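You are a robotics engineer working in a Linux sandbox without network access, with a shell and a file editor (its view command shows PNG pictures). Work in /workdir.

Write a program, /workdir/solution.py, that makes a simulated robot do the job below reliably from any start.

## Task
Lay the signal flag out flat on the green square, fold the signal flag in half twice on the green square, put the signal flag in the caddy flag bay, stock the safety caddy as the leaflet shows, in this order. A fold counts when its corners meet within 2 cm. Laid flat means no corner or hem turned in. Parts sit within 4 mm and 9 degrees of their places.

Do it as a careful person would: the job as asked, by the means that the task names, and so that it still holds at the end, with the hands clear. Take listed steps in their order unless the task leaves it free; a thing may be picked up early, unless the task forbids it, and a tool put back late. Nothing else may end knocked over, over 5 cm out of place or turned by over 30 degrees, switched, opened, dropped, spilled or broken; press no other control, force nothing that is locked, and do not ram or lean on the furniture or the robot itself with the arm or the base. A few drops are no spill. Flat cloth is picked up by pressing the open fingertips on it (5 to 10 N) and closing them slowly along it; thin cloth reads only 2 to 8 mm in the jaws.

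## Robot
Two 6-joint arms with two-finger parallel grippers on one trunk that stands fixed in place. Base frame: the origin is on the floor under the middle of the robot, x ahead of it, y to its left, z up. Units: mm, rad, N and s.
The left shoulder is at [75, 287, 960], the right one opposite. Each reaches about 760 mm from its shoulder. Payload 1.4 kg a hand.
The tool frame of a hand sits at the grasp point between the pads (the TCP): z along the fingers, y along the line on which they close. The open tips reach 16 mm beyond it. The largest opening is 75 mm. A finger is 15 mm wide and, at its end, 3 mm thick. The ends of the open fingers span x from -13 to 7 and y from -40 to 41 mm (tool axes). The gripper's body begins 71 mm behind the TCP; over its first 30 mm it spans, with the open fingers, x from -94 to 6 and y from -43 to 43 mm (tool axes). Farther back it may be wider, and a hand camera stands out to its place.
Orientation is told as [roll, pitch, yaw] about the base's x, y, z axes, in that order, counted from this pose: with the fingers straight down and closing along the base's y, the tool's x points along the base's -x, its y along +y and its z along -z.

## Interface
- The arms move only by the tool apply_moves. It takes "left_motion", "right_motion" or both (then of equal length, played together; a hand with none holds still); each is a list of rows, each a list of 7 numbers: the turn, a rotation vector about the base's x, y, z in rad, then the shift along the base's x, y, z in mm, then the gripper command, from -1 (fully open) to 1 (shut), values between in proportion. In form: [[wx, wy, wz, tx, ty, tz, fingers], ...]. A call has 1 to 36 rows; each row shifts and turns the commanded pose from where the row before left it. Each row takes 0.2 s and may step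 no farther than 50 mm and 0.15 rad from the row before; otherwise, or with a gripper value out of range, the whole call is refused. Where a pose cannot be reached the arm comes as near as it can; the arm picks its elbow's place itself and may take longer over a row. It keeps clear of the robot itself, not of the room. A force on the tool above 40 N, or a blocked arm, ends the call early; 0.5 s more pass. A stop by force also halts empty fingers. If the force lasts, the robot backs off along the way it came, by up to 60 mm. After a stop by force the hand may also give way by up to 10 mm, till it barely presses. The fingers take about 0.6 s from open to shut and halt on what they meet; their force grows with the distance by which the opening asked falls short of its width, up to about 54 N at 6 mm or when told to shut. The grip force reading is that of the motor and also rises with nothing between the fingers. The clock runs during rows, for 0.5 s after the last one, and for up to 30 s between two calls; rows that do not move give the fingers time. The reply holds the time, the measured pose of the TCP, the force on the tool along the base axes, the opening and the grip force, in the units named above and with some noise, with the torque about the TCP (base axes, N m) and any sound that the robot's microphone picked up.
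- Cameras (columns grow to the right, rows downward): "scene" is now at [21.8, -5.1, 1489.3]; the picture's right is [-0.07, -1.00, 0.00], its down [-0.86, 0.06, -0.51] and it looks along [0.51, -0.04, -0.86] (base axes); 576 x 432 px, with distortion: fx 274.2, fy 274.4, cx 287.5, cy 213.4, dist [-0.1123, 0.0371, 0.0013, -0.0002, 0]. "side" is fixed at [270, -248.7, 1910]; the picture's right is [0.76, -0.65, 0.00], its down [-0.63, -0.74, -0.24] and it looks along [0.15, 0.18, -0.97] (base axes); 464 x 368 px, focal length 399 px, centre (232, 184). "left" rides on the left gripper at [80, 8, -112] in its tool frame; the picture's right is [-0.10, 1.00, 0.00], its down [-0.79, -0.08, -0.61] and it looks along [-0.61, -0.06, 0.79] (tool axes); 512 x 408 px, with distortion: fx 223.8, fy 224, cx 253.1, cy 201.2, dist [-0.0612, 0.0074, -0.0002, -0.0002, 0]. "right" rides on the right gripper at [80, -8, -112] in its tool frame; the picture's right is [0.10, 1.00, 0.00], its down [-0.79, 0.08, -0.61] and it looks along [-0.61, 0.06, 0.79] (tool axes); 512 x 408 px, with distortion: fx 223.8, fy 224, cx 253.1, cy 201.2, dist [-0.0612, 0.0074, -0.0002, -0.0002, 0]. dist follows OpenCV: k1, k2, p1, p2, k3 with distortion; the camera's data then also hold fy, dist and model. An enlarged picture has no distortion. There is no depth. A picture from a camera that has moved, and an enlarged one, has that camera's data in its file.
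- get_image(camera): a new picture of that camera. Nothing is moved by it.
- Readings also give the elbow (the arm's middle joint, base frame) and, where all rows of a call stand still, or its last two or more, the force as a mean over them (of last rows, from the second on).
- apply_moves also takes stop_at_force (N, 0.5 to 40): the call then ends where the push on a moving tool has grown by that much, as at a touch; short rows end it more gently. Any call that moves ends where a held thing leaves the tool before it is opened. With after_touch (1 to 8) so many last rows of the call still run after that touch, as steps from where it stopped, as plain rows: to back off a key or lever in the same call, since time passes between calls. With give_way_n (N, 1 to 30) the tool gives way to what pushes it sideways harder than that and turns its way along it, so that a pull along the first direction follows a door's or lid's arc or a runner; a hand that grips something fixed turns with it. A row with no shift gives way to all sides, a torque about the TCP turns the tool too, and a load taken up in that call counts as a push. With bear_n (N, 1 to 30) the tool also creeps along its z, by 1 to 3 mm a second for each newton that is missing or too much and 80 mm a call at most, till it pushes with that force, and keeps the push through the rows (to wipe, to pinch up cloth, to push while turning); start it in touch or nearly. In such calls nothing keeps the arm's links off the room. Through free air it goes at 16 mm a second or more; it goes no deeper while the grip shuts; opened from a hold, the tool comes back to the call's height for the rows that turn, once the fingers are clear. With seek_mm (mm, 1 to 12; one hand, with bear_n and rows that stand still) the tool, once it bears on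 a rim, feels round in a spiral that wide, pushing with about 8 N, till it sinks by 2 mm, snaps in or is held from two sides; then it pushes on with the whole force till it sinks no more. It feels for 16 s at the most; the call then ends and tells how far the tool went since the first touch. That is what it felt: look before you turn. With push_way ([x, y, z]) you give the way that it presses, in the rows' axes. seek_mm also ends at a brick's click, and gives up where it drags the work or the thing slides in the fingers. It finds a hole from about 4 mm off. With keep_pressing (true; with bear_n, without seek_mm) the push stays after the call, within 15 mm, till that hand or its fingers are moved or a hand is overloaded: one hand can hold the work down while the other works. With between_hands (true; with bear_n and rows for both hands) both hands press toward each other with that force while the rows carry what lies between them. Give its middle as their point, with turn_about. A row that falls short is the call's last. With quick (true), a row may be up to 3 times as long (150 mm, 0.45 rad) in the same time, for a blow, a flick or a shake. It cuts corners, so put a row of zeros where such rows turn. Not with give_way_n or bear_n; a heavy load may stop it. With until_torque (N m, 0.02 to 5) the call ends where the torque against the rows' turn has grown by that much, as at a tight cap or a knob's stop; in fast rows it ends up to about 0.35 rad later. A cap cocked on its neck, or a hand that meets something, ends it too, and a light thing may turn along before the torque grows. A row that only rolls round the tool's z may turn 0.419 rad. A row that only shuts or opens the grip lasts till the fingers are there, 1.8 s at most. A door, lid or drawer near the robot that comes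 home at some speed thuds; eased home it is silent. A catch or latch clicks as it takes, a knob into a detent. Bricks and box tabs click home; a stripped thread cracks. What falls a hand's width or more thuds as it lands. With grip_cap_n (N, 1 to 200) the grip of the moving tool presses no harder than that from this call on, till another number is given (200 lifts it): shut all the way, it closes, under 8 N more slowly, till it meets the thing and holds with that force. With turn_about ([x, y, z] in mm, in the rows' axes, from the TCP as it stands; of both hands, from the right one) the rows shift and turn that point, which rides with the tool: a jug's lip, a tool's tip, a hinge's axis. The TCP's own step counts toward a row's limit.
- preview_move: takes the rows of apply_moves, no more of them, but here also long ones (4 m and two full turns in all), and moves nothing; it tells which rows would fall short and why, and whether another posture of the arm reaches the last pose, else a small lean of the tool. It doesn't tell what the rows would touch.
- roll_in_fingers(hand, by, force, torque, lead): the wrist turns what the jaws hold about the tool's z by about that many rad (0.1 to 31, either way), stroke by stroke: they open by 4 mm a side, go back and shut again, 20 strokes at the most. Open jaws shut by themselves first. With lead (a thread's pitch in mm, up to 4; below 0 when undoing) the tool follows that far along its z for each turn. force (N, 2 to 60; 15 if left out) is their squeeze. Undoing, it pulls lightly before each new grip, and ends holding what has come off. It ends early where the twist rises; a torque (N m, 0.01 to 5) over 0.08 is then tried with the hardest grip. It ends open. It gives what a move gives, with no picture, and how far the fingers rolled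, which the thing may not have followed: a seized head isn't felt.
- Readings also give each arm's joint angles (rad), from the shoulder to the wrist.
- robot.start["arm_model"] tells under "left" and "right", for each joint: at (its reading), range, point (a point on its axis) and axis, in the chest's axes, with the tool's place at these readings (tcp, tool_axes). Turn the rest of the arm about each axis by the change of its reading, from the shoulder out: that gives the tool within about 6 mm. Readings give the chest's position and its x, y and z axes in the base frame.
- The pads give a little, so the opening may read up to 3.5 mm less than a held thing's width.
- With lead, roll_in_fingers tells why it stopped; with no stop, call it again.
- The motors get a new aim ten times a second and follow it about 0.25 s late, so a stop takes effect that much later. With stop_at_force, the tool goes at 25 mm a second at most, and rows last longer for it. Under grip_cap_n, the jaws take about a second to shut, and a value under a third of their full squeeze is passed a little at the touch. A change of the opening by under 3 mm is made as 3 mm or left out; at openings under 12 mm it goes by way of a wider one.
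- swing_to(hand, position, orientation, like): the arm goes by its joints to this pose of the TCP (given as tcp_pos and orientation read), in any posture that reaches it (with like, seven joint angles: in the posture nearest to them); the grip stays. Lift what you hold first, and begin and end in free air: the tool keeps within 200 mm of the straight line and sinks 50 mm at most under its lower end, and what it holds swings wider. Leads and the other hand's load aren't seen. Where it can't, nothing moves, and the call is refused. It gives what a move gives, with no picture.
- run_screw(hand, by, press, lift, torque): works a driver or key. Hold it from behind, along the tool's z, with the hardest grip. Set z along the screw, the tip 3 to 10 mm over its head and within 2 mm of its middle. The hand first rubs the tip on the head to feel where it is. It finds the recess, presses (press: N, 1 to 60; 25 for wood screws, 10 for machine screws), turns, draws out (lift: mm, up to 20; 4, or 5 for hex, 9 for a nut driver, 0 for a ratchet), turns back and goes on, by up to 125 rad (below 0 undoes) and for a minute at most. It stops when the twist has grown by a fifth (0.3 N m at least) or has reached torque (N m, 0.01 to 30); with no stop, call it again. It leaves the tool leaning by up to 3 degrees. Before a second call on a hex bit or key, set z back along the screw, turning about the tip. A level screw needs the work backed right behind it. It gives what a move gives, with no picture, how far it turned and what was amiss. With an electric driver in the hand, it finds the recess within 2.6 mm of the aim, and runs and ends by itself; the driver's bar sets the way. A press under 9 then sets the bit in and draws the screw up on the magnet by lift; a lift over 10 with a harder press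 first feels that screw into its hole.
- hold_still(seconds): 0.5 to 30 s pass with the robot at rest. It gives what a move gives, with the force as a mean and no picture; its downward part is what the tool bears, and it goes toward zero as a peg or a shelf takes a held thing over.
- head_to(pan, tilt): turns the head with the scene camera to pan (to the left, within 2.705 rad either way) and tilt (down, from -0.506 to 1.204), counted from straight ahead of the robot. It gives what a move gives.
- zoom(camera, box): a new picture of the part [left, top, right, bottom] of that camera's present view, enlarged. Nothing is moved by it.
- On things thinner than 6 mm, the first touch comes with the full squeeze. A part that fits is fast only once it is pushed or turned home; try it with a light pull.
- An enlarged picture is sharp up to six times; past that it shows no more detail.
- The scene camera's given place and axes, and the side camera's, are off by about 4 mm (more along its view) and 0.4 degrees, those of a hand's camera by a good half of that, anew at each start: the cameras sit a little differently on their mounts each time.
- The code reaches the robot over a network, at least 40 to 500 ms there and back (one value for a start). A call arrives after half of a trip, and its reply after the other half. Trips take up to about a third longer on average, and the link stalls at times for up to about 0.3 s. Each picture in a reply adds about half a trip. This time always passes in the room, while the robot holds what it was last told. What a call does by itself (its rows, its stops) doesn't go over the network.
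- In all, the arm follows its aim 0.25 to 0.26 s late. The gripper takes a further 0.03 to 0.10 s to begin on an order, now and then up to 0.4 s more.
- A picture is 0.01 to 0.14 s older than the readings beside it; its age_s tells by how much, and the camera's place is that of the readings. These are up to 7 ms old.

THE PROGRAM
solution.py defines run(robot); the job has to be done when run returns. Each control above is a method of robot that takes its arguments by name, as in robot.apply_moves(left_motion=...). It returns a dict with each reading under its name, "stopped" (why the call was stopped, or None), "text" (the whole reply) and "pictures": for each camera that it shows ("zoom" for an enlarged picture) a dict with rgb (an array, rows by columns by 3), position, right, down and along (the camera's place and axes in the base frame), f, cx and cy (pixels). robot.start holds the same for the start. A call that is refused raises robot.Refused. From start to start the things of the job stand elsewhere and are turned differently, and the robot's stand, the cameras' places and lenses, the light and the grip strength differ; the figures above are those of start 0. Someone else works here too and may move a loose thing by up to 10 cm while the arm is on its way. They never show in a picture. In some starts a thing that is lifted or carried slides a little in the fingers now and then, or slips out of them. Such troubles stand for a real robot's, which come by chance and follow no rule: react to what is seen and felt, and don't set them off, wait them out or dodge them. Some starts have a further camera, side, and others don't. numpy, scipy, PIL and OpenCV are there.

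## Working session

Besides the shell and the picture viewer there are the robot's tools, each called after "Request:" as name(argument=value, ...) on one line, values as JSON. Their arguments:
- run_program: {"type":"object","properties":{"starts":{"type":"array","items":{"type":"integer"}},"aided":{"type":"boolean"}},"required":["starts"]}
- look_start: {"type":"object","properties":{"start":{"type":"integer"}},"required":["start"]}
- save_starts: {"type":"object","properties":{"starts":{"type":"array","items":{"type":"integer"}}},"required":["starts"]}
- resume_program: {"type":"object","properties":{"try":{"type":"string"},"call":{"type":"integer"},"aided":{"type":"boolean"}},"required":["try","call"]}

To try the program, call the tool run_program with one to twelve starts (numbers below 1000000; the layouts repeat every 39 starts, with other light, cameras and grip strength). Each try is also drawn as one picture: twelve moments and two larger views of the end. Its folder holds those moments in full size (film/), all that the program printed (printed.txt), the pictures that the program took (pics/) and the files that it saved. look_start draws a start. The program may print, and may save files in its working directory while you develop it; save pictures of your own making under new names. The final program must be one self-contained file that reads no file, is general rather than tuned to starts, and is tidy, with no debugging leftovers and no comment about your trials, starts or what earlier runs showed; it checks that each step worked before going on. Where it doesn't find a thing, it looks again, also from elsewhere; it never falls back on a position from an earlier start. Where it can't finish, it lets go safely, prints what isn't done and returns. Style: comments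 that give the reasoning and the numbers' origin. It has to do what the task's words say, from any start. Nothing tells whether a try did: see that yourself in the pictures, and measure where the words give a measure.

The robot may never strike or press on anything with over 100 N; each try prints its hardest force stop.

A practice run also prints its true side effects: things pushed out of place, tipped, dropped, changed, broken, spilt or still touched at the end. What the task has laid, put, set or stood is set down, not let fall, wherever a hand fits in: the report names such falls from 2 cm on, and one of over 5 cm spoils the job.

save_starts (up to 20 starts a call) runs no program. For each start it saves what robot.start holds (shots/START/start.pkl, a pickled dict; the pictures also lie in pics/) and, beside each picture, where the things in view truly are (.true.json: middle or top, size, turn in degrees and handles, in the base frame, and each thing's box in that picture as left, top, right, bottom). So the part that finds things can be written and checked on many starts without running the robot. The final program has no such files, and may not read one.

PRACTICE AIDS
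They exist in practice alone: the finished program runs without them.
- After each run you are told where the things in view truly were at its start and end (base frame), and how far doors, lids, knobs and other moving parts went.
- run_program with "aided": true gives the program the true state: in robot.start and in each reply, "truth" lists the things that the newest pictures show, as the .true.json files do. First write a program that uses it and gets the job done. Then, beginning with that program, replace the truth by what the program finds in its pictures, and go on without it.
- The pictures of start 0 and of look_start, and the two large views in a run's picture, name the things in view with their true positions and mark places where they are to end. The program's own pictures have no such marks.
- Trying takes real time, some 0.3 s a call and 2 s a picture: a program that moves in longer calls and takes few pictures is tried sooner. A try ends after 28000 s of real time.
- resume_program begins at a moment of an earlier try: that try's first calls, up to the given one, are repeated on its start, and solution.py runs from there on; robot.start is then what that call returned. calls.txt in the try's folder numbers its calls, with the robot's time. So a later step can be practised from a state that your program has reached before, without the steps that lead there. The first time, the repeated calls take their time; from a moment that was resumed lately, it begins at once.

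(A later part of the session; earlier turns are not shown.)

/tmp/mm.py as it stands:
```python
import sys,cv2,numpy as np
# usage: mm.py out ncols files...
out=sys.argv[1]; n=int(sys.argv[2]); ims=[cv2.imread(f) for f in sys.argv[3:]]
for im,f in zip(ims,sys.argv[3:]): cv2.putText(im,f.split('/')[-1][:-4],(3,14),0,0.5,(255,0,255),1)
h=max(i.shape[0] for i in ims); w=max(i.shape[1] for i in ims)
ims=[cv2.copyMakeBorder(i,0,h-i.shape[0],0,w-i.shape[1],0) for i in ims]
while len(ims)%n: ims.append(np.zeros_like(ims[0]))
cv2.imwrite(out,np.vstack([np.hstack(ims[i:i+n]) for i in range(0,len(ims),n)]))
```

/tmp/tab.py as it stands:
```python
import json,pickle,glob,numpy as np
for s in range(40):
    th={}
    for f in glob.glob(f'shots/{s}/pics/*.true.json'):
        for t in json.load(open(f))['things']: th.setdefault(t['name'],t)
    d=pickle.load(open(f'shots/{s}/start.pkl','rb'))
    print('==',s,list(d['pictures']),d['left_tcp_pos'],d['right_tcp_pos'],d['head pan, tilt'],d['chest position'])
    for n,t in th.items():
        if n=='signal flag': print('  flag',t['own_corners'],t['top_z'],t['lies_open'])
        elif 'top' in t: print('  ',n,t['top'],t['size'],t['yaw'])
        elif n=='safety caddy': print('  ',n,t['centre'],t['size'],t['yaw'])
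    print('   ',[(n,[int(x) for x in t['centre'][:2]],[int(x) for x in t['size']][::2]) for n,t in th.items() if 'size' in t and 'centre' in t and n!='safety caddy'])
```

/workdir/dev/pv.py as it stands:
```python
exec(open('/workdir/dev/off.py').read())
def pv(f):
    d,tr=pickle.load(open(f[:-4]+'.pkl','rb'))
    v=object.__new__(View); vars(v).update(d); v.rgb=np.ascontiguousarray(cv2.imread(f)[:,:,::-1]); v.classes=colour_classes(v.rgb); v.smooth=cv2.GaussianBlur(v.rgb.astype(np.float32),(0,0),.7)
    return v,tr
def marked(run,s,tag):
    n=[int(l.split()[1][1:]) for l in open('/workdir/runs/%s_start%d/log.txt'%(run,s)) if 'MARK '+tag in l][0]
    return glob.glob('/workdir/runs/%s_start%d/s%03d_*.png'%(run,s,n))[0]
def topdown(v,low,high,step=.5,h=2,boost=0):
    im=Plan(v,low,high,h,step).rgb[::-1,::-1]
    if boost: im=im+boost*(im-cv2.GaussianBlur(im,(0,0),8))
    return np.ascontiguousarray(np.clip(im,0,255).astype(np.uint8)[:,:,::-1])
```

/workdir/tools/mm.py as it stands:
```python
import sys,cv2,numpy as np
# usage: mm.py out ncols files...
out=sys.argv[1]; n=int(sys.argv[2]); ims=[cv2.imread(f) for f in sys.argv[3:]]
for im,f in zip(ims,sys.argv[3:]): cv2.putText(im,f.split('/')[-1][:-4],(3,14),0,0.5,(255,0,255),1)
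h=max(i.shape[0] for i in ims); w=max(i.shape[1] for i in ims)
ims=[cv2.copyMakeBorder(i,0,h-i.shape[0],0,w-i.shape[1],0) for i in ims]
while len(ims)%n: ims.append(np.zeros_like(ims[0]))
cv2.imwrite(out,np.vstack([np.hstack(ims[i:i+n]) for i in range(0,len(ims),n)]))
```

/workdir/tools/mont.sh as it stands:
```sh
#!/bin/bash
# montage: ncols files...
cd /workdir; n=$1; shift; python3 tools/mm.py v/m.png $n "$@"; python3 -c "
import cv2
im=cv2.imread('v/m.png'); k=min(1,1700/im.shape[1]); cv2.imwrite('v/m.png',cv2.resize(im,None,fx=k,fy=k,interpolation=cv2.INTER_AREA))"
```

```bash
cd /workdir && cat dev/devhead.py; cat dev/td2.py; cat src/40_flag.py
```

```text
import pickle, time, os
np.set_printoptions(precision=2,suppress=True,linewidth=190)
T0=time.time()
_log=open('log.txt','w')
class Counted:
    def __init__(s,robot,n=0): s.r=robot; s.n=n; s.start=robot.start; s.Refused=robot.Refused; s.last=None; s.truth={}; s.trace=open('trace.txt','w'); global ROBOT; ROBOT=s
    def __getattr__(s,k):
        f=getattr(s.r,k)
        def call(**a):
            if s.n>V.get('limit',9999): raise SystemExit
            s.n+=1; r=f(**a); s.last=r
            for t in r.get('truth',[]) or []: s.truth[t['name']]=t
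            if 'clock' in r:
                for h in ('left','right'):
                    if h+'_motion' in a or a.get('hand')==h: print(s.n,r['clock'],h,len(a.get(h+'_motion',[])),{x:y for x,y in a.items() if 'motion' not in x},r[h+'_tcp_pos'],r[h+'_orientation'],r[h+'_wrist_force'],r[h+'_ft_torque'],r[h+'_finger_gap'],r[h+'_grip_force'],r['stopped'],[l for l in r['text'].split('\n') if 'sound' in l or 'hear' in l or 'short' in l],file=s.trace,flush=True)
            return r
        return call
ROBOT=None
def LOG(*a): print('%4.0f #%d'%(time.time()-T0,ROBOT.n if ROBOT else 0),*[round(float(x),2) if isinstance(x,(float,np.floating)) else x for x in a],file=_log,flush=True)
def _flat(o):
    if isinstance(o,(list,tuple)): return type(o)(_flat(x) for x in o)
    if isinstance(o,dict): return {k:_flat(v) for k,v in o.items()}
    if isinstance(o,Counted): return {'__robot__':1}
    if type(o).__name__ in globals() and hasattr(o,'__dict__'): return {'__cls__':type(o).__name__,'d':_flat(vars(o))}
    return o
def _unflat(o):
    if isinstance(o,(list,tuple)): return type(o)(_unflat(x) for x in o)
    if isinstance(o,dict):
        if '__robot__' in o: return ROBOT
        if '__cls__' in o:
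            x=object.__new__(globals()[o['__cls__']]); vars(x).update(_unflat(o['d'])); return x
        return {k:_unflat(v) for k,v in o.items()}
    return o
def mark(b,tag=''):
    pickle.dump(_flat(b),open('state_%d.pkl'%ROBOT.n,'wb')); LOG('MARK',tag)
def restore(robot,run,n):
    Counted(robot,n); return _unflat(pickle.load(open('/workdir/runs/%s/state_%d.pkl'%(run,n),'rb')))
def snap(b,pts,tag):
    v=b.close_up(pts); cv2.imwrite('s%03d_%s.png'%(ROBOT.n,tag),v.rgb[:,:,::-1]); t=ROBOT.truth.get('signal flag')
    if t: LOG('snap',tag,str(t['own_corners']).replace('.0','').replace(' ',''),t['top_z'],t['lies_open'])
    return v
def snap_sq(b,tag): return snap(b,np.vstack([at_height(placed(b.square,box_corners(SQUARE,40)),h) for h in (0,120)]),tag)
def snap_at(b,p,tag,r=70): return snap(b,np.array(p)+r*np.array([[1,1,0],[-1,-1,0],[1,-1,0],[-1,1,0]]),tag)
def snap_hand(b,arm,tag):
    v=b.enlarge(arm.side,arm.lens.at(*arm.camera_pose(*arm.pose)),arm.pose[0]+np.array([[-45,-75,-10],[-45,75,-10],[30,0,20]])@(arm.pose[1]@FINGERS_DOWN).T); cv2.imwrite('s%03d_%s.png'%(ROBOT.n,tag),v.rgb[:,:,::-1])
def snap_side(b,p,tag,r=120):
    v=b.enlarge('side',View(ROBOT.r.get_image(camera='side')['pictures']['side']),np.array(p)+r*np.array([[1,1,0],[-1,-1,0],[1,-1,0],[-1,1,0]])); ROBOT.n+=1; cv2.imwrite('s%03d_%s.png'%(ROBOT.n,tag),v.rgb[:,:,::-1])
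def world(b,p):
    "true base-frame point -> the program's frame"
    t=ROBOT.truth['green square']['top']
    return placed(b.square,np.array(p,float)[...,:2]-t[:2])
def start_up(robot):
    b=Bench(Counted(robot)); L,R=b.left,b.right
    b.park(L); b.park(R); b.survey()
    G=lambda x,y:placed(b.square,(x,y))
    b.calibrate(L,[(G(-60,-100),230,0),(G(30,-220),200,0),(G(-150,-200),150,.6),(G(-150,130),160,-.7),(G(60,-150),130,-.3),(G(-40,-330),150,0),(G(-100,0),220,0)])
    b.park(L); C=lambda x,y:placed(b.caddy,(x,y))
    b.calibrate(R,[(C(-60,-60),260,0),(C(40,-100),220,.6),(C(-100,0),160,-.6),(C(60,30),170,0),(C(-60,200),170,0),(C(-140,120),150,.5),(C(20,0),130,0)])
    b.park(R)
    return b
import json,glob
def start_number(robot):
    t={x['name']:x for x in robot.start.get('truth',[])}
    if 'signal flag' not in t: return 0
    c=np.array(t['signal flag']['own_corners'])
    def d(s):
        j=json.load(open('/workdir/shots/%d/pics/000_scene.true.json'%s)); j=j if isinstance(j,list) else j['things']
        return length(np.array([x for x in j if x['name']=='signal flag'][0]['own_corners'])-c)
    return min(range(39),key=d)
V={}
def _keep(view,tag):
    cv2.imwrite('s%03d_%s.png'%(ROBOT.n,tag),view.rgb[:,:,::-1]); d={k:x for k,x in vars(view).items() if k not in ('rgb','classes','smooth')}
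    pickle.dump((d,dict(ROBOT.truth)),open('s%03d_%s.pkl'%(ROBOT.n,tag),'wb'))
def _tc(b):
    t=ROBOT.truth.get('signal flag')
    if not t or 'green square' not in ROBOT.truth: return None,None
    c=np.array(t['own_corners'],float); c[:,:2]=world(b,c); return c,t
def _gaps(c): return {n:int(round(length(c[i]-c[j]))) for n,i,j in (('AD',0,3),('BC',1,2),('AB',0,1),('DC',3,2),('AC',0,2),('BD',1,3))}
def _show(c,t): return ' '.join('%d,%d,%d'%(*p[:2],p[2]-740) for p in np.round(c))+' top %d open %.2f'%(t['top_z']-740,t['lies_open'])
def DEV_spread(b,view,f):
    _keep(view,'spread'); c,t=_tc(b); e=''
    if t:
        u=unit(c[3,:2]-c[0,:2]); e=(f.pose-np.r_[(c[0,:2]+c[3,:2])/2+HOIST*np.array([u[1],-u[0]]),heading(u)])*[1,1,57.3]; e='err %s | %s'%(np.round(e,1),_show(c,t))
    LOG('SPREAD',np.round(f.pose*[1,1,57.3]),'reach',[int(f.reach(x)) for x in (-130,-50,20,90,130)],'flat' if f.flat else '',e)
def DEV_folded(b,view,f):
    _keep(view,'folded'); c,t=_tc(b)
    LOG('FOLDED',*((np.round(f.pose*[1,1,57.3]),np.round(f.size)) if f.seen else ()),*((_show(c,t),_gaps(c)) if t else ()))
def DEV_truth(b,tag):
    if not ROBOT.truth: return
    v=b.close_up(at_height(placed(b.square,[[-260,-230],[-260,420],[260,420],[260,-230]]),0)); _keep(v,tag.split()[0]); c,t=_tc(b)
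    u=unit(c[3,:2]-c[0,:2]); w=np.array([u[1],-u[0]]); LOG('  ',tag,_show(c,t),'Bw %d Cw %d'%((c[1,:2]-c[0,:2])@w,(c[2,:2]-c[0,:2])@w))
def DEV_mark(o,tag): mark(o.bench,tag)
def DEV_strokes(f,k): return V['strokes'](f,k)
def DEV_drop_opening(): return V['drop']
def DEV_bias(): return V['bias']
def DEV_bite(): return V['bite']
def start_up(robot):
    b=Bench(Counted(robot)); L,R=b.left,b.right
    b.park(L); b.park(R); b.survey()
    G=lambda x,y:placed(b.square,(x,y))
    b.calibrate(L,[(G(30,-220),200,0),(G(-40,-330),150,0),(G(60,-150),130,-.3),(G(-60,-100),230,0),(G(-110,-200),150,.6),(G(-110,130),160,-.7),(G(-100,0),220,0),(G(-60,300),170,-1.2),(G(0,250),150,.9)])
    b.park(L); C=lambda x,y:placed(b.caddy,(x,y))
    b.calibrate(R,[(C(-60,-60),260,0),(C(40,-100),220,.6),(C(-100,0),170,-.6),(C(60,30),170,0),(C(-60,200),170,0),(C(-120,120),150,.5),(C(20,0),130,0)])
    b.park(R)
    return b
def cloth_all(b,stage=0):
    w=FlagWork(b)
    try:
        if stage<1: flag=w.lay_flat(); mark(b,'flat')
        if stage<2: w.fold_lengthwise(flag if stage<1 else w.look()); strip=w.look_folded(); mark(b,'one')
        if stage<3: w.fold_across(strip if stage<2 else w.look_folded()); packet=w.look_folded(); mark(b,'two')
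        if V.get('depth'): w.square_up(packet); packet=w.look_folded(); mark(b,'squared')
        w.stow(packet if stage<3 else w.look_folded()); b.park(b.right); b.overview(); v=b.close_up(at_height(placed(b.caddy,box_corners(CADDY,20)),20)); _keep(v,'bay'); c,t=_tc(b); LOG('BAY',_show(c,t),_gaps(c)); mark(b,'stowed')
    except Failed as e: LOG('FAILED',e)
def auto_restore(robot,run,tag):
    "which of a batch's tries is this a resumption of?"
    r=robot.hold_still(seconds=.5); best=None
    for d in glob.glob('/workdir/runs/%s_start*'%run):
        for l in open(d+'/log.txt'):
            if 'MARK '+tag in l:
                n=int(l.split()[1][1:]); Counted(robot,n+1); b=_unflat(pickle.load(open(d+'/state_%d.pkl'%n,'rb')))
                e=length(b.left.read[0]-r['left_tcp_pos'])+length(b.right.read[0]-r['right_tcp_pos'])
                if best is None or e<best[0]: best=e,d,n
    e,d,n=best; b=restore(robot,os.path.basename(d),n); ROBOT.n+=1; s=int(d.split('start')[-1]); LOG('restored',d,n,e,time.strftime('%H:%M:%S'))
    return b,s
def right_only(robot):
    b=Bench(Counted(robot)); L,R=b.left,b.right
    b.park(L); b.park(R); b.survey(); C=lambda x,y:placed(b.caddy,(x,y))
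    b.calibrate(R,[(C(60,-30),190,0),(C(40,-100),220,.6),(C(60,30),170,-.6),(C(-60,200),170,0),(C(-120,120),150,.5),(C(60,0),130,0)])
    return b
def DEV_keep(view,tag,extra=None):
    tag=tag.replace(' ','_'); _keep(view,tag)
    if extra is not None: pickle.dump(extra,open('x%03d_%s.pkl'%(ROBOT.n,tag),'wb'))
def _foot(b,name):
    t=ROBOT.truth.get(name)
    return None if not t else np.r_[world(b,t['centre']),t['foot_top_z'][0]]
def DEV_error(b,name,foot,axis):
    if name not in ROBOT.truth: return ''
    t=ROBOT.truth[name]; m=foot+axis*SHAPES[name].height/2; return 'err %s tilt %d'%(np.round(m-np.r_[world(b,t['centre']),t['centre'][2]],1),t['tilt'])
def DEV_over(b,name):
    if name not in ROBOT.truth: return ''
    t,c=ROBOT.truth[name],ROBOT.truth['safety caddy']; h=placed(np.r_[c['centre'][:2],math.radians(c['yaw']+90)],HOLES[name][:2])
    return 'true %s z %d tilt %d'%(np.round(t['centre'][:2]-h,1),t['foot_top_z'][0]-774,t['tilt'])
def stock_all(b):
    s=Stock(b)
    try:
        for name in SHAPES: s.stock(name); mark(s,name)
    except Failed as e: LOG('FAILED',e)
    return s
def DEV_drop(s,name,a,way):
    "practice only: let the part fall somewhere on its way"
    share=V.get('drops',{}).pop(name,None)
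    if share is None: return False
    k=max(1,int(share*16)); s.arm.go(*a,step=15); rows=[]; at=s.arm.aimed
    for pose in way[1:]:
        rows+=[s.arm.calibration.reading(*r[s.arm]) for r in divide({s.arm:at},{s.arm:pose},22)]; at=pose
    k=int(share*len(rows)); rows=rows[:k+3]; s.arm.play(rows,[0]*k+[60]*(len(rows)-k)); s.arm.fingers(0); LOG('DROPPED',name,share); return True
def DEV_error(b,name,foot,axis):
    if name not in ROBOT.truth: return ''
    t=ROBOT.truth[name]; m=foot+axis*SHAPES[name].height/2; return 'err %s tilt %d yaw %d/%d'%(np.round(m-np.r_[world(b,t['centre']),t['centre'][2]],1),t['tilt'],t['yaw'],np.degrees(heading(axis)))

def DEV_note(g,*a): g.note=a
def DEV_hand(b,arm,tag):
    if not ROBOT.truth: return
    v,_=b.hand_view(arm,arm.tip+np.array([[90,-30,0],[-90,-30,0],[90,90,-50],[-90,90,-50]])); _keep(v,'h'+tag); c,t=_tc(b); LOG('  ',tag,_show(c,t),'tip',arm.tip-[0,0,740])
def DEV_bay(b,v):
    _keep(v,'bay'); c,t=_tc(b)
    if t: LOG('BAY',_show(c,t),_gaps(c))
# top-down montage with true corners: run tag half scale cols starts...
import sys
exec(open('/workdir/dev/pv.py').read())
run,tags=sys.argv[1:3]; half=float(sys.argv[3]); step=float(sys.argv[4]); cols=int(sys.argv[5]); ims=[]
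for s in sys.argv[6:]:
  for tag in tags.split(','):
    try: f=marked(run,int(s),tag[1:]) if tag[0]=='@' else sorted(glob.glob('/workdir/runs/%s_start%s/s*_%s.png'%(run,s,tag)))[0]
    except IndexError: continue
    v,tr=pv(f); t=tr['signal flag']; c=np.array(t['centre'])[:2]
    im=topdown(v,c-half,c+half,step,boost=1.5); cv2.putText(im,'%s/%s %s'%(run,s,tag),(4,16),0,.5,(255,0,255),2)
    for n,p in zip('ABCD',t['own_corners']):
        q=(c+half-np.array(p[:2]))/step; cv2.circle(im,(int(q[1]),int(q[0])),3,(255,0,0),-1); cv2.putText(im,n,(int(q[1])-14,int(q[0])-4),0,.5,(255,0,0),2)
    ims.append(im)
while len(ims)%cols: ims.append(ims[0]*0)
cv2.imwrite('v/m.png',np.vstack([np.hstack(ims[i:i+cols]) for i in range(0,len(ims),cols)]))
# ---------------------------------------------------------------------------
# Seeing the flag
# ---------------------------------------------------------------------------
# The flag's own x runs along the hoist, from its yellow to its red end; its y points to the
# hoist. Its origin is where its middle would be if it lay flat.
HOIST = FLAG[1] / 2
BACKGROUND = [WOOD, GREEN]


def hoist_outline(pose):
    """The edges of the flag's hoist end, which lies flat whatever the fly does."""
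    def edge(a, b, inner, outer):
        return straight_edge(*at_height(placed(pose, [a, b]), 0), inner, outer, count=40)

    x, inner, end = FLAG[0] / 2, HOIST - BAND, HOIST - 200
    return (edge((x, HOIST), (-x, HOIST), [PALE], BACKGROUND)
            + edge((-x, inner), (x - 30, inner), [PALE], [YELLOW])
            + edge((-x, inner), (-x, end), [YELLOW], BACKGROUND)
            + edge((x, end), (x, inner - 20), [RED], BACKGROUND))


def spot_flag(view, low, high):
    """The flag's rough pose, from its white band with the yellow beside it; None if not there."""
    plan = Plan(view, low, high, 0, 5.0)

    def box(size, y):
        return lambda own: 1.0 * within(own + (0, HOIST - 60), size, 0, (0, y))

    def side(own, margin):
        own = own + (0, HOIST - 60)
        return 1.0 * within(own, (FLAG[0] + 2 * margin, 140), 0, (0, HOIST - 70 + margin))

    def yellow(own):
        x, y = np.moveaxis(own + (0, HOIST - 60), -1, 0)
        return side(own, 0) * (y < HOIST - BAND) * np.sign(y / FLAG[1] - x / FLAG[0])

    # The pattern is centred 60 mm inside the hoist, which keeps it small.
    pose, score = plan.best_match(
        [(plan.mask(PALE), lambda own: 2 * box((FLAG[0], BAND), HOIST - BAND / 2)(own)),
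         (plan.mask(YELLOW), yellow),
         (plan.mask(*BACKGROUND), lambda own: 0.5 * side(own, 15) - 1.5 * side(own, 0))],
        np.radians(np.arange(-180, 180, 4)), 185)
    return np.r_[placed(pose, (0, 60 - HOIST)), pose[2]] if score > 22000 else None


def cloth_mask(classes, *more):
    """The largest patch of flag colours. Red and yellow blur to orange where they meet."""
    mask = ndimage.binary_closing(np.isin(classes, (RED, YELLOW, *more)), iterations=3)
    labels, count = ndimage.label(ndimage.binary_opening(ndimage.binary_fill_holes(mask), iterations=2))
    return (labels == 1 + np.bincount(labels.ravel(), minlength=2)[1:].argmax()) & (count > 0)


class Spread:
    """The unfolded flag in a picture: its pose, and how far the cloth reaches from the hoist.
    Where that is less than the flag's length, the rest lies turned over on it as a flap."""

    def __init__(self, view, rough):
        fit = Fit(lambda pose: [(view, hoist_outline(pose))], rough, [15, 15, 0.07], reaches=(20, 12, 7))
        self.pose, self.seen = fit.x, (np.abs(fit.miss) < 4).sum() > 70
        self.xs, self.ys = np.arange(-190.0, 191, 2), np.arange(HOIST - BAND - 5, -HOIST - 45, -2)
        own = np.stack(np.meshgrid(self.xs, self.ys, indexing="ij"), -1)
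        classes = sample(view.classes, view.project(at_height(placed(self.pose, own), 0)), smooth=False)
        self.mask = cloth_mask(np.pad(classes, ((0, 0), (6, 0)), mode="edge"))[:, 6:]
        self.reaches = BAND + 4 + 2.0 * self.mask.sum(1)

        self.shortfall = FLAG[1] - min(self.reach(x) for x in range(-130, 131, 20))   # depth of the flap
        inside = np.abs(self.xs) < 125
        slope, middle = np.polyfit(self.xs[inside], HOIST - self.reaches[inside], 1)
        out = unit([slope, -1.0])

        def laid_back(points):
            return points - 2 * np.maximum((points - (0, middle)) @ out, 0)[:, None] * out

        self.flap_corner = max(laid_back(box_corners(FLAG)[2:]), key=lambda corner: corner[1])
        # The middle of the cloth's weight, and its mean distance from there.
        grid = laid_back(np.stack(np.meshgrid(*[np.linspace(-0.49, 0.49, 50)] * 2), -1).reshape(-1, 2) * FLAG)
        self.middle = grid.mean(0)
        self.radius = np.linalg.norm(grid - self.middle, axis=1).mean()

    def reach(self, x):
        return float(np.median(self.reaches[np.abs(self.xs - x) < 9]))

    def sides(self, y):
        """Own x of the two long edges at own y."""
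        rows = self.mask[:, np.abs(self.ys - y) < 9].mean(1) > 0.5
        return (self.xs[rows][0] - 1, self.xs[rows][-1] + 1) if rows.any() else (0.0, 0.0)

    @property
    def flat(self):
        # A hem that turns in takes 40 mm or more; a slight wave takes up to about 15.
        widths = [np.ptp(self.sides(y)) for y in range(-160, 151, 20)]
        return self.shortfall < 22 and min(widths) > FLAG[0] - 24


class Folded:
    """The folded flag on the square: a rectangle that lies roughly square to the bench.
    Its pose has x pointing away from the robot; size is its depth and width."""

    def __init__(self, view, low, high, height=3.0):
        plan = Plan(view, low, high, height, 1.5)
        self.classes, self.xy = plan.classes, plan.xy
        self.mask = cloth_mask(plan.classes, PALE)
        self.seen = self.mask.sum() * 1.5 ** 2 > 0.15 * np.prod(FLAG)
        if not self.seen:
            return
        points = plan.xy[self.mask]
        # Taken four times, the directions of a rectangle's sides all agree.
        slope = [ndimage.gaussian_filter(1.0 * self.mask, 4, order=order) for order in ((1, 0), (0, 1))]
        yaw = np.angle(((slope[0] + 1j * slope[1]) ** 4).sum()) / 4
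        self.pose = np.r_[points.mean(0), yaw]
        self.points = local(self.pose, points)
        self.size = np.array([np.ptp(self.span(0, 0)), np.ptp(self.span(1, 0))])

    def span(self, axis, at, width=24):
        """From where to where the cloth runs along one of its own axes, at a place on the other."""
        near = self.points[np.abs(self.points[:, 1 - axis] - at) < width / 2, axis]
        return np.percentile(near, [1, 99]) + np.array([-1, 1]) * 0.01 * np.ptp(near)


    def end(self, side, inset=None):
        """A spot on its right (-1) or left (1) end: some mm from the far edge, else in the middle."""
        pick = max(side, 0)
        near, far = self.span(0, self.span(1, 0, width=100)[pick] - side * 35, width=40)
        x = (near + far) / 2 if inset is None else far - inset
        return placed(self.pose, (x, self.span(1, x, width=40)[pick]))
```

```bash
cd /workdir && python3 dev/td2.py 135 @one 215 0.8 3 22 24 26 29 31 32 && cp v/m.png v/m1.png; tools/mont.sh 3 runs/135_start22/s184_lifted.png runs/135_start24/s174_lifted.png runs/135_start29/s183_lifted.png runs/135_start22/s186_hover.png runs/135_start29/s185_hover.png runs/135_start29/s188_hlanded.png
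```

```text
(no output)
```

View /workdir/v/m1.png

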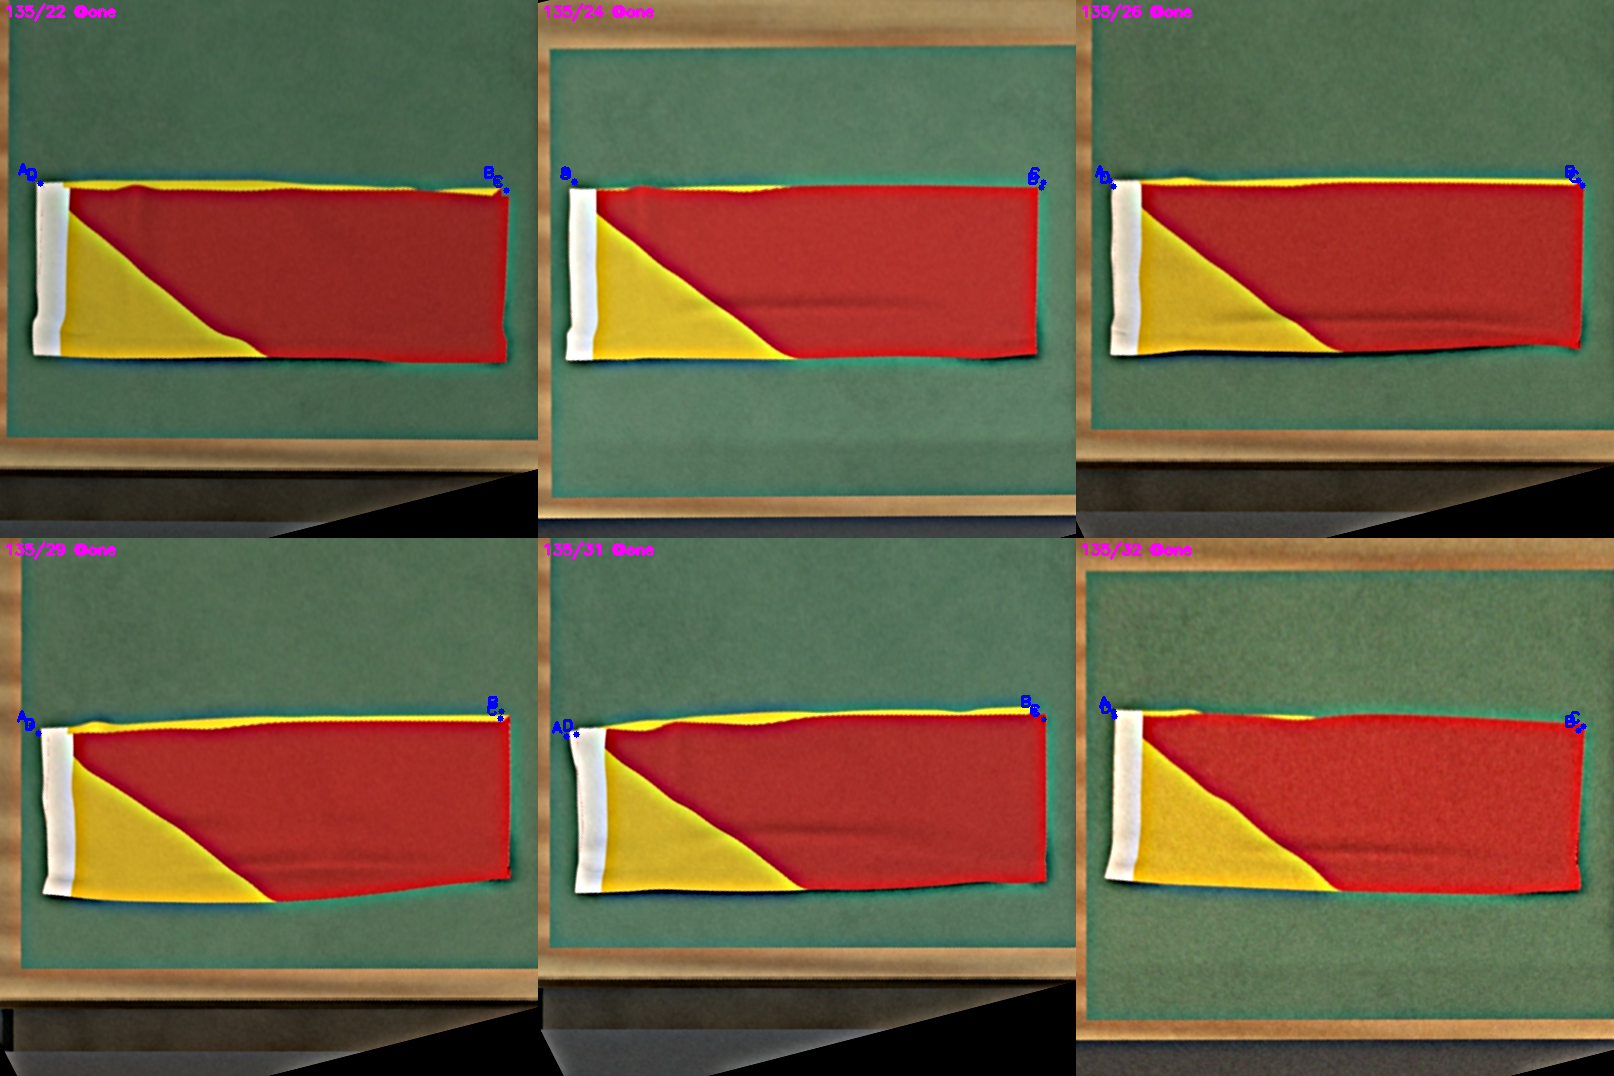

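View /workdir/v/m.png

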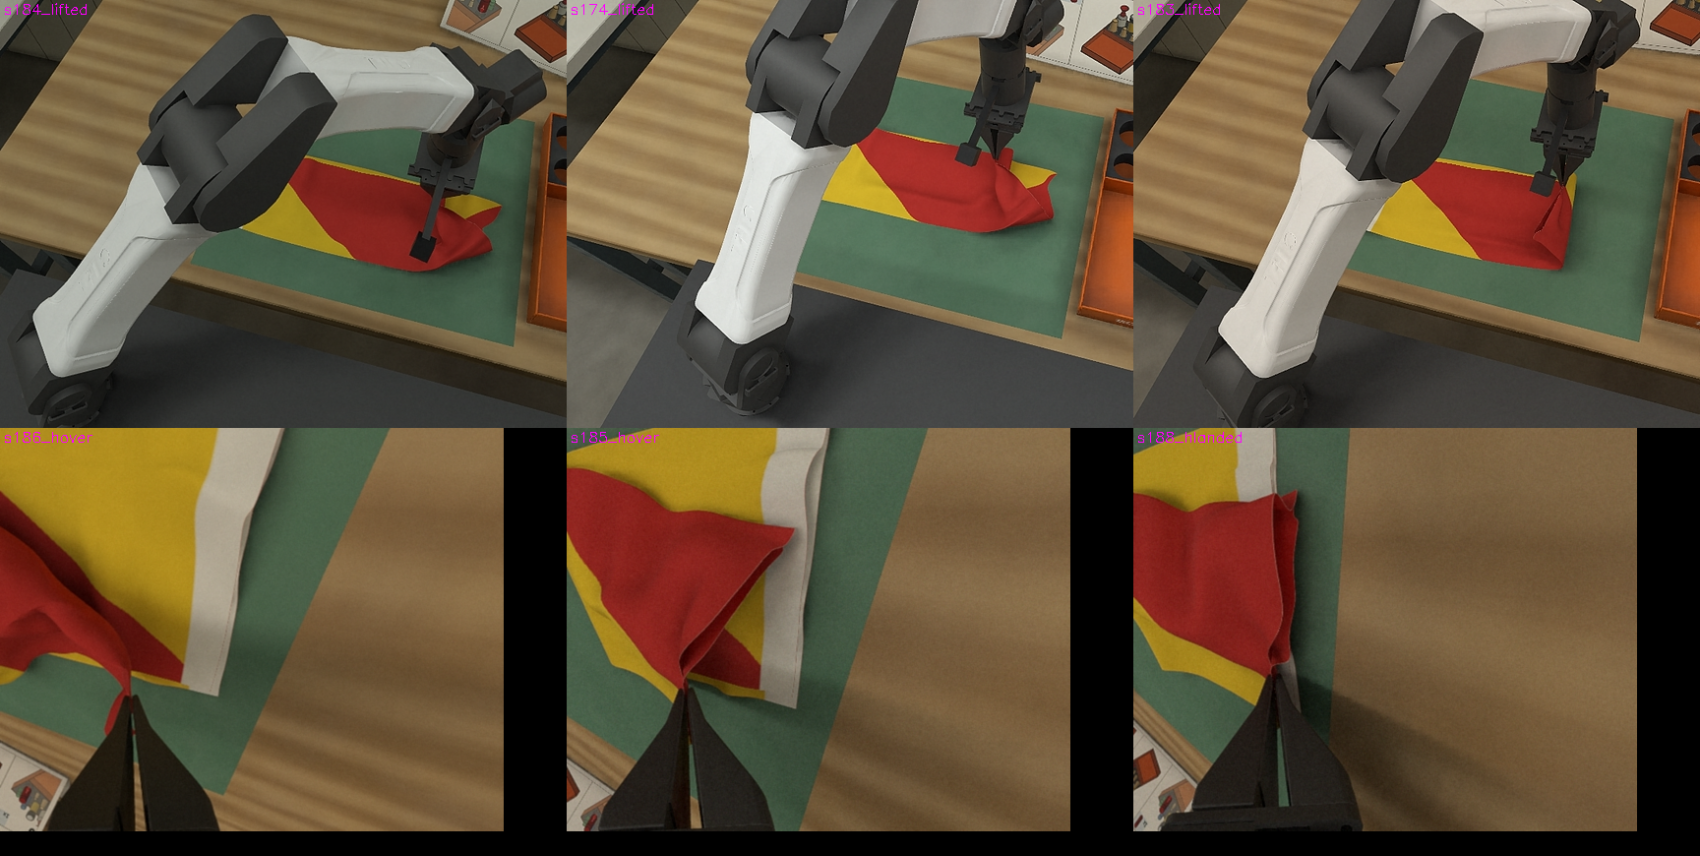

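```bash
cd /workdir && sed -i 's/x/x/' dev/tab.py; cat dev/tab.py; python3 dev/tab.py 134 one,lifted,over,landed,two,BAY | sed 's/| STOPPED.*//' ; grep -h "took" runs/134_start*/log.txt; cat dev/e134.py; grep -n "def take_end" -A45 runs/134_start*/solution.py | head -80 | cut -d- -f3-
```

```text
import sys,re,glob,numpy as np
run=sys.argv[1]; tags=sys.argv[2].split(',')
for s in sorted(int(d.split('start')[1]) for d in glob.glob('runs/%s_start*'%run)):
    row=[]; last=None
    for l in open('runs/%s_start%d/log.txt'%(run,s)):
        m=re.findall(r'(-?\d+),(-?\d+),(-?\d+)',l)
        if len(m)==4: last=np.array(m,int)
        w=l.split()
        t=w[3] if w[2]=='MARK' and len(w)>3 else w[2] if len(m)==4 else None
        if t in tags and last is not None:
            A,B,C,D=last; f=lambda v:'%d,%d'%tuple(v[:2]) if t!='hang' else '%d,z%d'%(v[0],v[2])
            if t in('flat','dropped','placed','smooth'): row.append('%s AD%d AB%d DC%d BC%d'%(t,*[np.linalg.norm(v) for v in(A-D,A-B,D-C,B-C)]))
            else: row.append('%s %s/%s'%(t,f(A-D),f(B-C))+(' AB %s DC %s'%(f(A-B),f(D-C)) if np.linalg.norm(A-B)<100 else '')+(' [%d]'%max(np.linalg.norm(last[:,None]-last,axis=2).ravel()) if np.linalg.norm(A-B)<100 and t!='hang' else ''))
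        if 'FAILED' in l or 'STOPPED' in l: row.append(' '.join(w[2:]))
    print(s,' | '.join(row))
1 one 7,5/-2,3 | lifted 5,43/-2,4 | lifted -20,29/-2,5 | lifted -8,16/-2,6 | over -6,16/2,12 | landed -8,17/4,15 | two -5,17/4,15 AB -12,65 DC -3,63 [94] | BAY 0,-8/-31,92
2 one -17,9/0,10 | lifted -21,22/-1,10 | lifted -14,9/-1,10 | over -11,6/0,11 | landed -11,6/2,14 AB 6,47 DC 19,55 [70] | two -5,35/2,14 AB 9,30 DC 16,9 [49] | BAY 7,39/43,138
3 one 0,6/-4,1 | lifted 2,-1/-4,2 | over 2,-1/-3,4 | landed 3,-1/-2,6 AB 3,56 DC -2,63 [64] | two 4,11/-2,6 AB 3,35 DC -3,30 [45] | BAY 5,13/47,188
4 one 3,11/-8,0 | lifted -1,6/-7,0 | over -1,6/-7,3 | landed -1,7/-5,6 AB -5,45 DC -9,44 [63] | two -5,-6/-5,5 AB -11,14 DC -11,25 [27] | BAY -1,-1/19,156
5 one -7,6/-7,1 | lifted 0,-7/-6,2 | over 0,-7/-6,2 | landed -3,-5/-5,3 AB -6,75 DC -8,83 [84] | two -3,18/-6,3 AB 0,54 DC -3,39 [61] | BAY -3,21/-6,3 AB 13,53 DC 10,35 [59]
6 one 5,9/0,5 | lifted -15,25/1,5 | lifted 9,10/1,7 | over 1,13/3,8 | landed -5,14/4,10 AB -16,89 DC -7,85 [100] | two 5,24/5,10 AB -11,87 DC -11,73 [99] | BAY 10,45/-14,207
7 one 2,-5/-12,-4 | lifted -4,6/-12,-3 | over 1,2/-12,-1 | landed -11,11/-11,0 AB -13,69 DC -13,58 [82] | two -8,83/-12,0 AB -16,69 DC -20,-14 [86] | BAY 1,68/0,3 AB 12,65 DC 11,0 [75]
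8 one 13,6/-4,0 | lifted 13,18/-3,0 | lifted 3,30/-3,1 | lifted -8,31/-3,2 | over -14,31/-3,2 | landed -14,31/-3,2 | two -14,31/-3,2 | BAY -16,41/-24,158
10 one 2,3/0,2 | lifted -3,20/0,2 | over 1,0/0,3 | landed -3,0/1,3 AB -7,28 DC -3,31 [43] | two -3,2/1,3 AB -7,19 DC -3,20 [31] | BAY 12,12/15,153
11 one -1,8/-3,3 | lifted -9,1/-2,5 | over -10,2/-2,4 | landed -11,2/-2,5 AB -18,64 DC -9,67 [72] | two -12,30/-2,5 AB -17,39 DC -7,14 [52] | BAY -8,25/5,-5 AB 7,37 DC 20,7 [41]
12 one 1,2/-7,-1 | lifted -2,1/-5,1 | over -2,0/-3,3 | landed -4,17/-2,6 | two -7,90/-2,6 AB -20,94 DC -15,10 [104] | BAY 3,93/11,20
16 one 12,16/11,7 | lifted 7,1/11,6 | over 6,0/11,7 | landed 7,0/15,12 AB -5,34 DC 3,46 [56] | two 9,-8/15,12 AB 6,16 DC 12,36 [37] | BAY 7,-13/46,155
1050 #171 took 1.7 [ 0.77  6.54 13.99]
1234 #193 took 2.0 [ 1.71  5.82 15.2 ]
1389 #215 took 2.0 [ 0.75  4.53 14.36]
1622 #243 took 1.7 [ 2.63 -4.68 11.92]
1239 #193 took 1.5 [ 0.22  4.18 17.02]
1538 #221 took 2.0 [-1.01 -3.38 15.76]
1117 #182 took 2.2 [-0.55  5.99 14.82]
1385 #210 took 2.2 [-1.29 -5.07 13.76]
1278 #173 took 1.9 [-0.21  5.02 14.72]
1565 #201 took 0.7 [-1.66 -4.04  8.62]
1406 #228 took 1.2 [ 0.2   3.59 13.79]
1655 #257 took 1.6 [ 1.41 -6.43 11.94]
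1154 #172 took 1.9 [-0.63  8.68 16.11]
1364 #194 took 1.9 [ 0.91  6.26 15.13]
1623 #222 took 2.2 [-1.36 -1.81 21.12]
1257 #174 took 2.3 [ 0.24  6.3  18.27]
1537 #204 took 1.8 [-3.07 -2.49 11.89]
1604 #238 took 2.0 [-0.26  5.7  15.98]
1847 #266 took 1.6 [-0.95 -4.85 12.12]
1204 #182 took 2.3 [-0.55  6.05 17.88]
1479 #211 took 1.9 [-2.04 -4.14 10.39]
1145 #173 took 1.9 [ 0.41  4.3  17.19]
1328 #195 took 2.3 [ 0.42  5.54 16.13]
1594 #223 took 1.9 [-2.08 -2.49 10.28]
1223 #183 took 1.9 [-0.41  2.24 18.22]
1532 #212 took 1.9 [-1.94 -2.01 14.92]
1073 #171 took 2.3 [-0.1   6.68 13.  ]
1232 #193 took 2.0 [-0.63  6.77 11.23]
1384 #215 took 2.0 [ 1.32  4.72 12.55]
1584 #252 took 1.6 [ 3.01 -5.9  15.74]
def DEV_corner(b,strip,i,j):
    c,t=_tc(b); return local(strip.pose,(c[i,:2]+c[j,:2])/2)
def DEV_both():
    c=np.array(ROBOT.truth['signal flag']['own_corners']); ok=length(c[0]-c[3])<35 and min(c[0,2],c[3,2])>748; LOG('both',ok); return ok
def DEV_look(b,arm,tag):
    if arm is not b.left: return
    if tag in('down','swept'): return snap_hand(b,arm,'h'+tag)
    R=b.right
    if length(R.aimed[0][:2]-(110,-620))<20:
        p=at_height(placed(b.square,(-30,-400)),200); R.travel(p,tool_axes(1.35,.4),opening=75,clear=190)
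    if tag=='opened': DEV_truth(b,tag)
    v,_=b.hand_view(R,arm.tip+np.array([[130,0,40],[-130,0,40],[130,-70,-50],[-130,-70,-50]])); cv2.imwrite('s%03d_r%s.png'%(ROBOT.n,tag),v.rgb[::-1,::-1,::-1])
def run(robot):
    n=start_number(robot)
    try:
        b=start_up(robot); LOG('start',n); mark(b,'ready')
        grips=[[(45,1.5),(45,3),(55,2)],[(32,1.5),(45,1.5),(55,2)],[(45,0),(32,3),(55,2)]][n%3]
        V.update(fly=1,grips=grips,inset=[66,42][n//3%2],landing=[[(60,45),(25,24),(0,12)],[(30,60),(0,45),(0,14)]][n>6],inset3=[66,45][n%2],bite=[36,45][n//2%2],dip3=2.5,limit=520)
        LOG(V); w=FlagWork(b)
        try:
            for k in range(2):
                flag=w.lay_flat(); mark(b,'flat')
                if w.fold_lengthwise(flag): break
                w.spread_out(); w.look_folded(); mark(b,'respread')
            strip=w.look_folded(); mark(b,'one')
            w.fold_over(strip); packet=w.look_folded(); mark(b,'two')
            w.stow(packet); b.park(b.right); b.overview(); v=b.close_up(at_height(placed(b.caddy,box_corners(CADDY,20)),20)); _keep(v,'bay'); c,t=_tc(b); LOG('BAY',_show(c,t),_gaps(c)); mark(b,'stowed')
        except Failed as e: LOG('FAILED',e)
    except SystemExit: LOG('LIMIT')
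runs/134_start1/solution.py:1323:    def take_end(self, arm, edge, inward, bite, *also):
        """Grip all layers at an edge: one finger pins them while the other sweeps the edge up
        against it. Gives the pinned spot and the hand's axes."""
        opening, pin = bite + 14, edge + inward * bite
        spot = pin - inward * (opening / 2 + 1.5)
        R = arm.level_axes([spot, pin, *also], heading(inward))
        # The sweeping finger stands on the bench, lower by the cloth's thickness.
        R = turn(np.cross(np.r_[inward, 0], UP) * V['dip'] / opening) @ R
        lower({arm: (spot, R)}, opening, (25, 12, 0))
        ease({arm: STILL}, 3, **pressing(8))
        DEV_look(self.bench, arm, "down")
        ease({arm: np.r_[inward * (opening - 19) / 2, 0]}, 10, opening=19, rest=2, **pressing(8))
        DEV_look(self.bench, arm, "swept")
        ease({arm: np.r_[inward * 7, 0]}, 1, opening=0, rest=0)
        unload([arm])
        LOG("took", arm.gap, arm.tip - at_height(pin, 0))
        return pin, R

    def fold_over(self, strip):
        """The hoist end is carried over onto the fly end, on a low arc that lets the fold roll."""
        arm, right = self.left, toward(strip.pose[2] - math.pi / 2)
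        for V['bite2'], V['dip'] in V['grips']:
            bite = V['bite2']
            hoist = strip.span(1, 0, width=100)[1]
            near, far = strip.span(0, hoist - 35, width=40)
            x = far - V['inset']
            fly, hoist = strip.span(1, x, width=40)
            inset = x - DEV_corner(self.bench, strip, 0, 3)[0]
            pin, R = self.take_end(arm, placed(strip.pose, (x, hoist)), right, bite, placed(strip.pose, (x, fly + bite)))
            carry({arm: [(at_height(pin + 25 * right, 40), R), (at_height(pin + 60 * right, 62), R)]})
            DEV_truth(self.bench, "lifted")
            DEV_look(self.bench, arm, "lifted")
            if DEV_both(): break
            carry({arm: [(at_height(pin + 25 * right, 40), R), (at_height(pin - 10 * right, 10), R)]})
            ease({arm: STILL}, 4, opening=40)
            ease({arm: 70 * UP}, 7)
            strip = self.look_folded()
        goal = placed(strip.pose, DEV_corner(self.bench, strip, 1, 2) + (inset, bite))
        LOG("goal", goal, "inset", inset)
        carry({arm: [(at_height(goal - 110 * right, 70), R)]})
        DEV_truth(self.bench, "over")
        DEV_look(self.bench, arm, "over")
        goal = placed(strip.pose, DEV_corner(self.bench, strip, 1, 2) + (inset, bite))
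        held = carry({arm: [(at_height(goal - back * right, height), R) for back, height in V['landing']]}, step=6)
        arm.settle(tcp_for(at_height(goal, V['landing'][-1][1]), R), R)
        DEV_truth(self.bench, "landed")

runs/134_start10/solution.py:1323:    def take_end(self, arm, edge, inward, bite, *also):
        """Grip all layers at an edge: one finger pins them while the other sweeps the edge up
        against it. Gives the pinned spot and the hand's axes."""
        opening, pin = bite + 14, edge + inward * bite
        spot = pin - inward * (opening / 2 + 1.5)
        R = arm.level_axes([spot, pin, *also], heading(inward))
        # The sweeping finger stands on the bench, lower by the cloth's thickness.
        R = turn(np.cross(np.r_[inward, 0], UP) * V['dip'] / opening) @ R
        lower({arm: (spot, R)}, opening, (25, 12, 0))
        ease({arm: STILL}, 3, **pressing(8))
        DEV_look(self.bench, arm, "down")
        ease({arm: np.r_[inward * (opening - 19) / 2, 0]}, 10, opening=19, rest=2, **pressing(8))
        DEV_look(self.bench, arm, "swept")
        ease({arm: np.r_[inward * 7, 0]}, 1, opening=0, rest=0)
        unload([arm])
        LOG("took", arm.gap, arm.tip - at_height(pin, 0))
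        return pin, R

    def fold_over(self, strip):
        """The hoist end is carried over onto the fly end, on a low arc that lets the fold roll."""
        arm, right = self.left, toward(strip.pose[2] - math.pi / 2)
        for V['bite2'], V['dip'] in V['grips']:
            bite = V['bite2']
            hoist = strip.span(1, 0, width=100)[1]
            near, far = strip.span(0, hoist - 35, width=40)
            x = far - V['inset']
            fly, hoist = strip.span(1, x, width=40)
            inset = x - DEV_corner(self.bench, strip, 0, 3)[0]
            pin, R = self.take_end(arm, placed(strip.pose, (x, hoist)), right, bite, placed(strip.pose, (x, fly + bite)))
            carry({arm: [(at_height(pin + 25 * right, 40), R), (at_height(pin + 60 * right, 62), R)]})
            DEV_truth(self.bench, "lifted")
            DEV_look(self.bench, arm, "lifted")
            if DEV_both(): break
```

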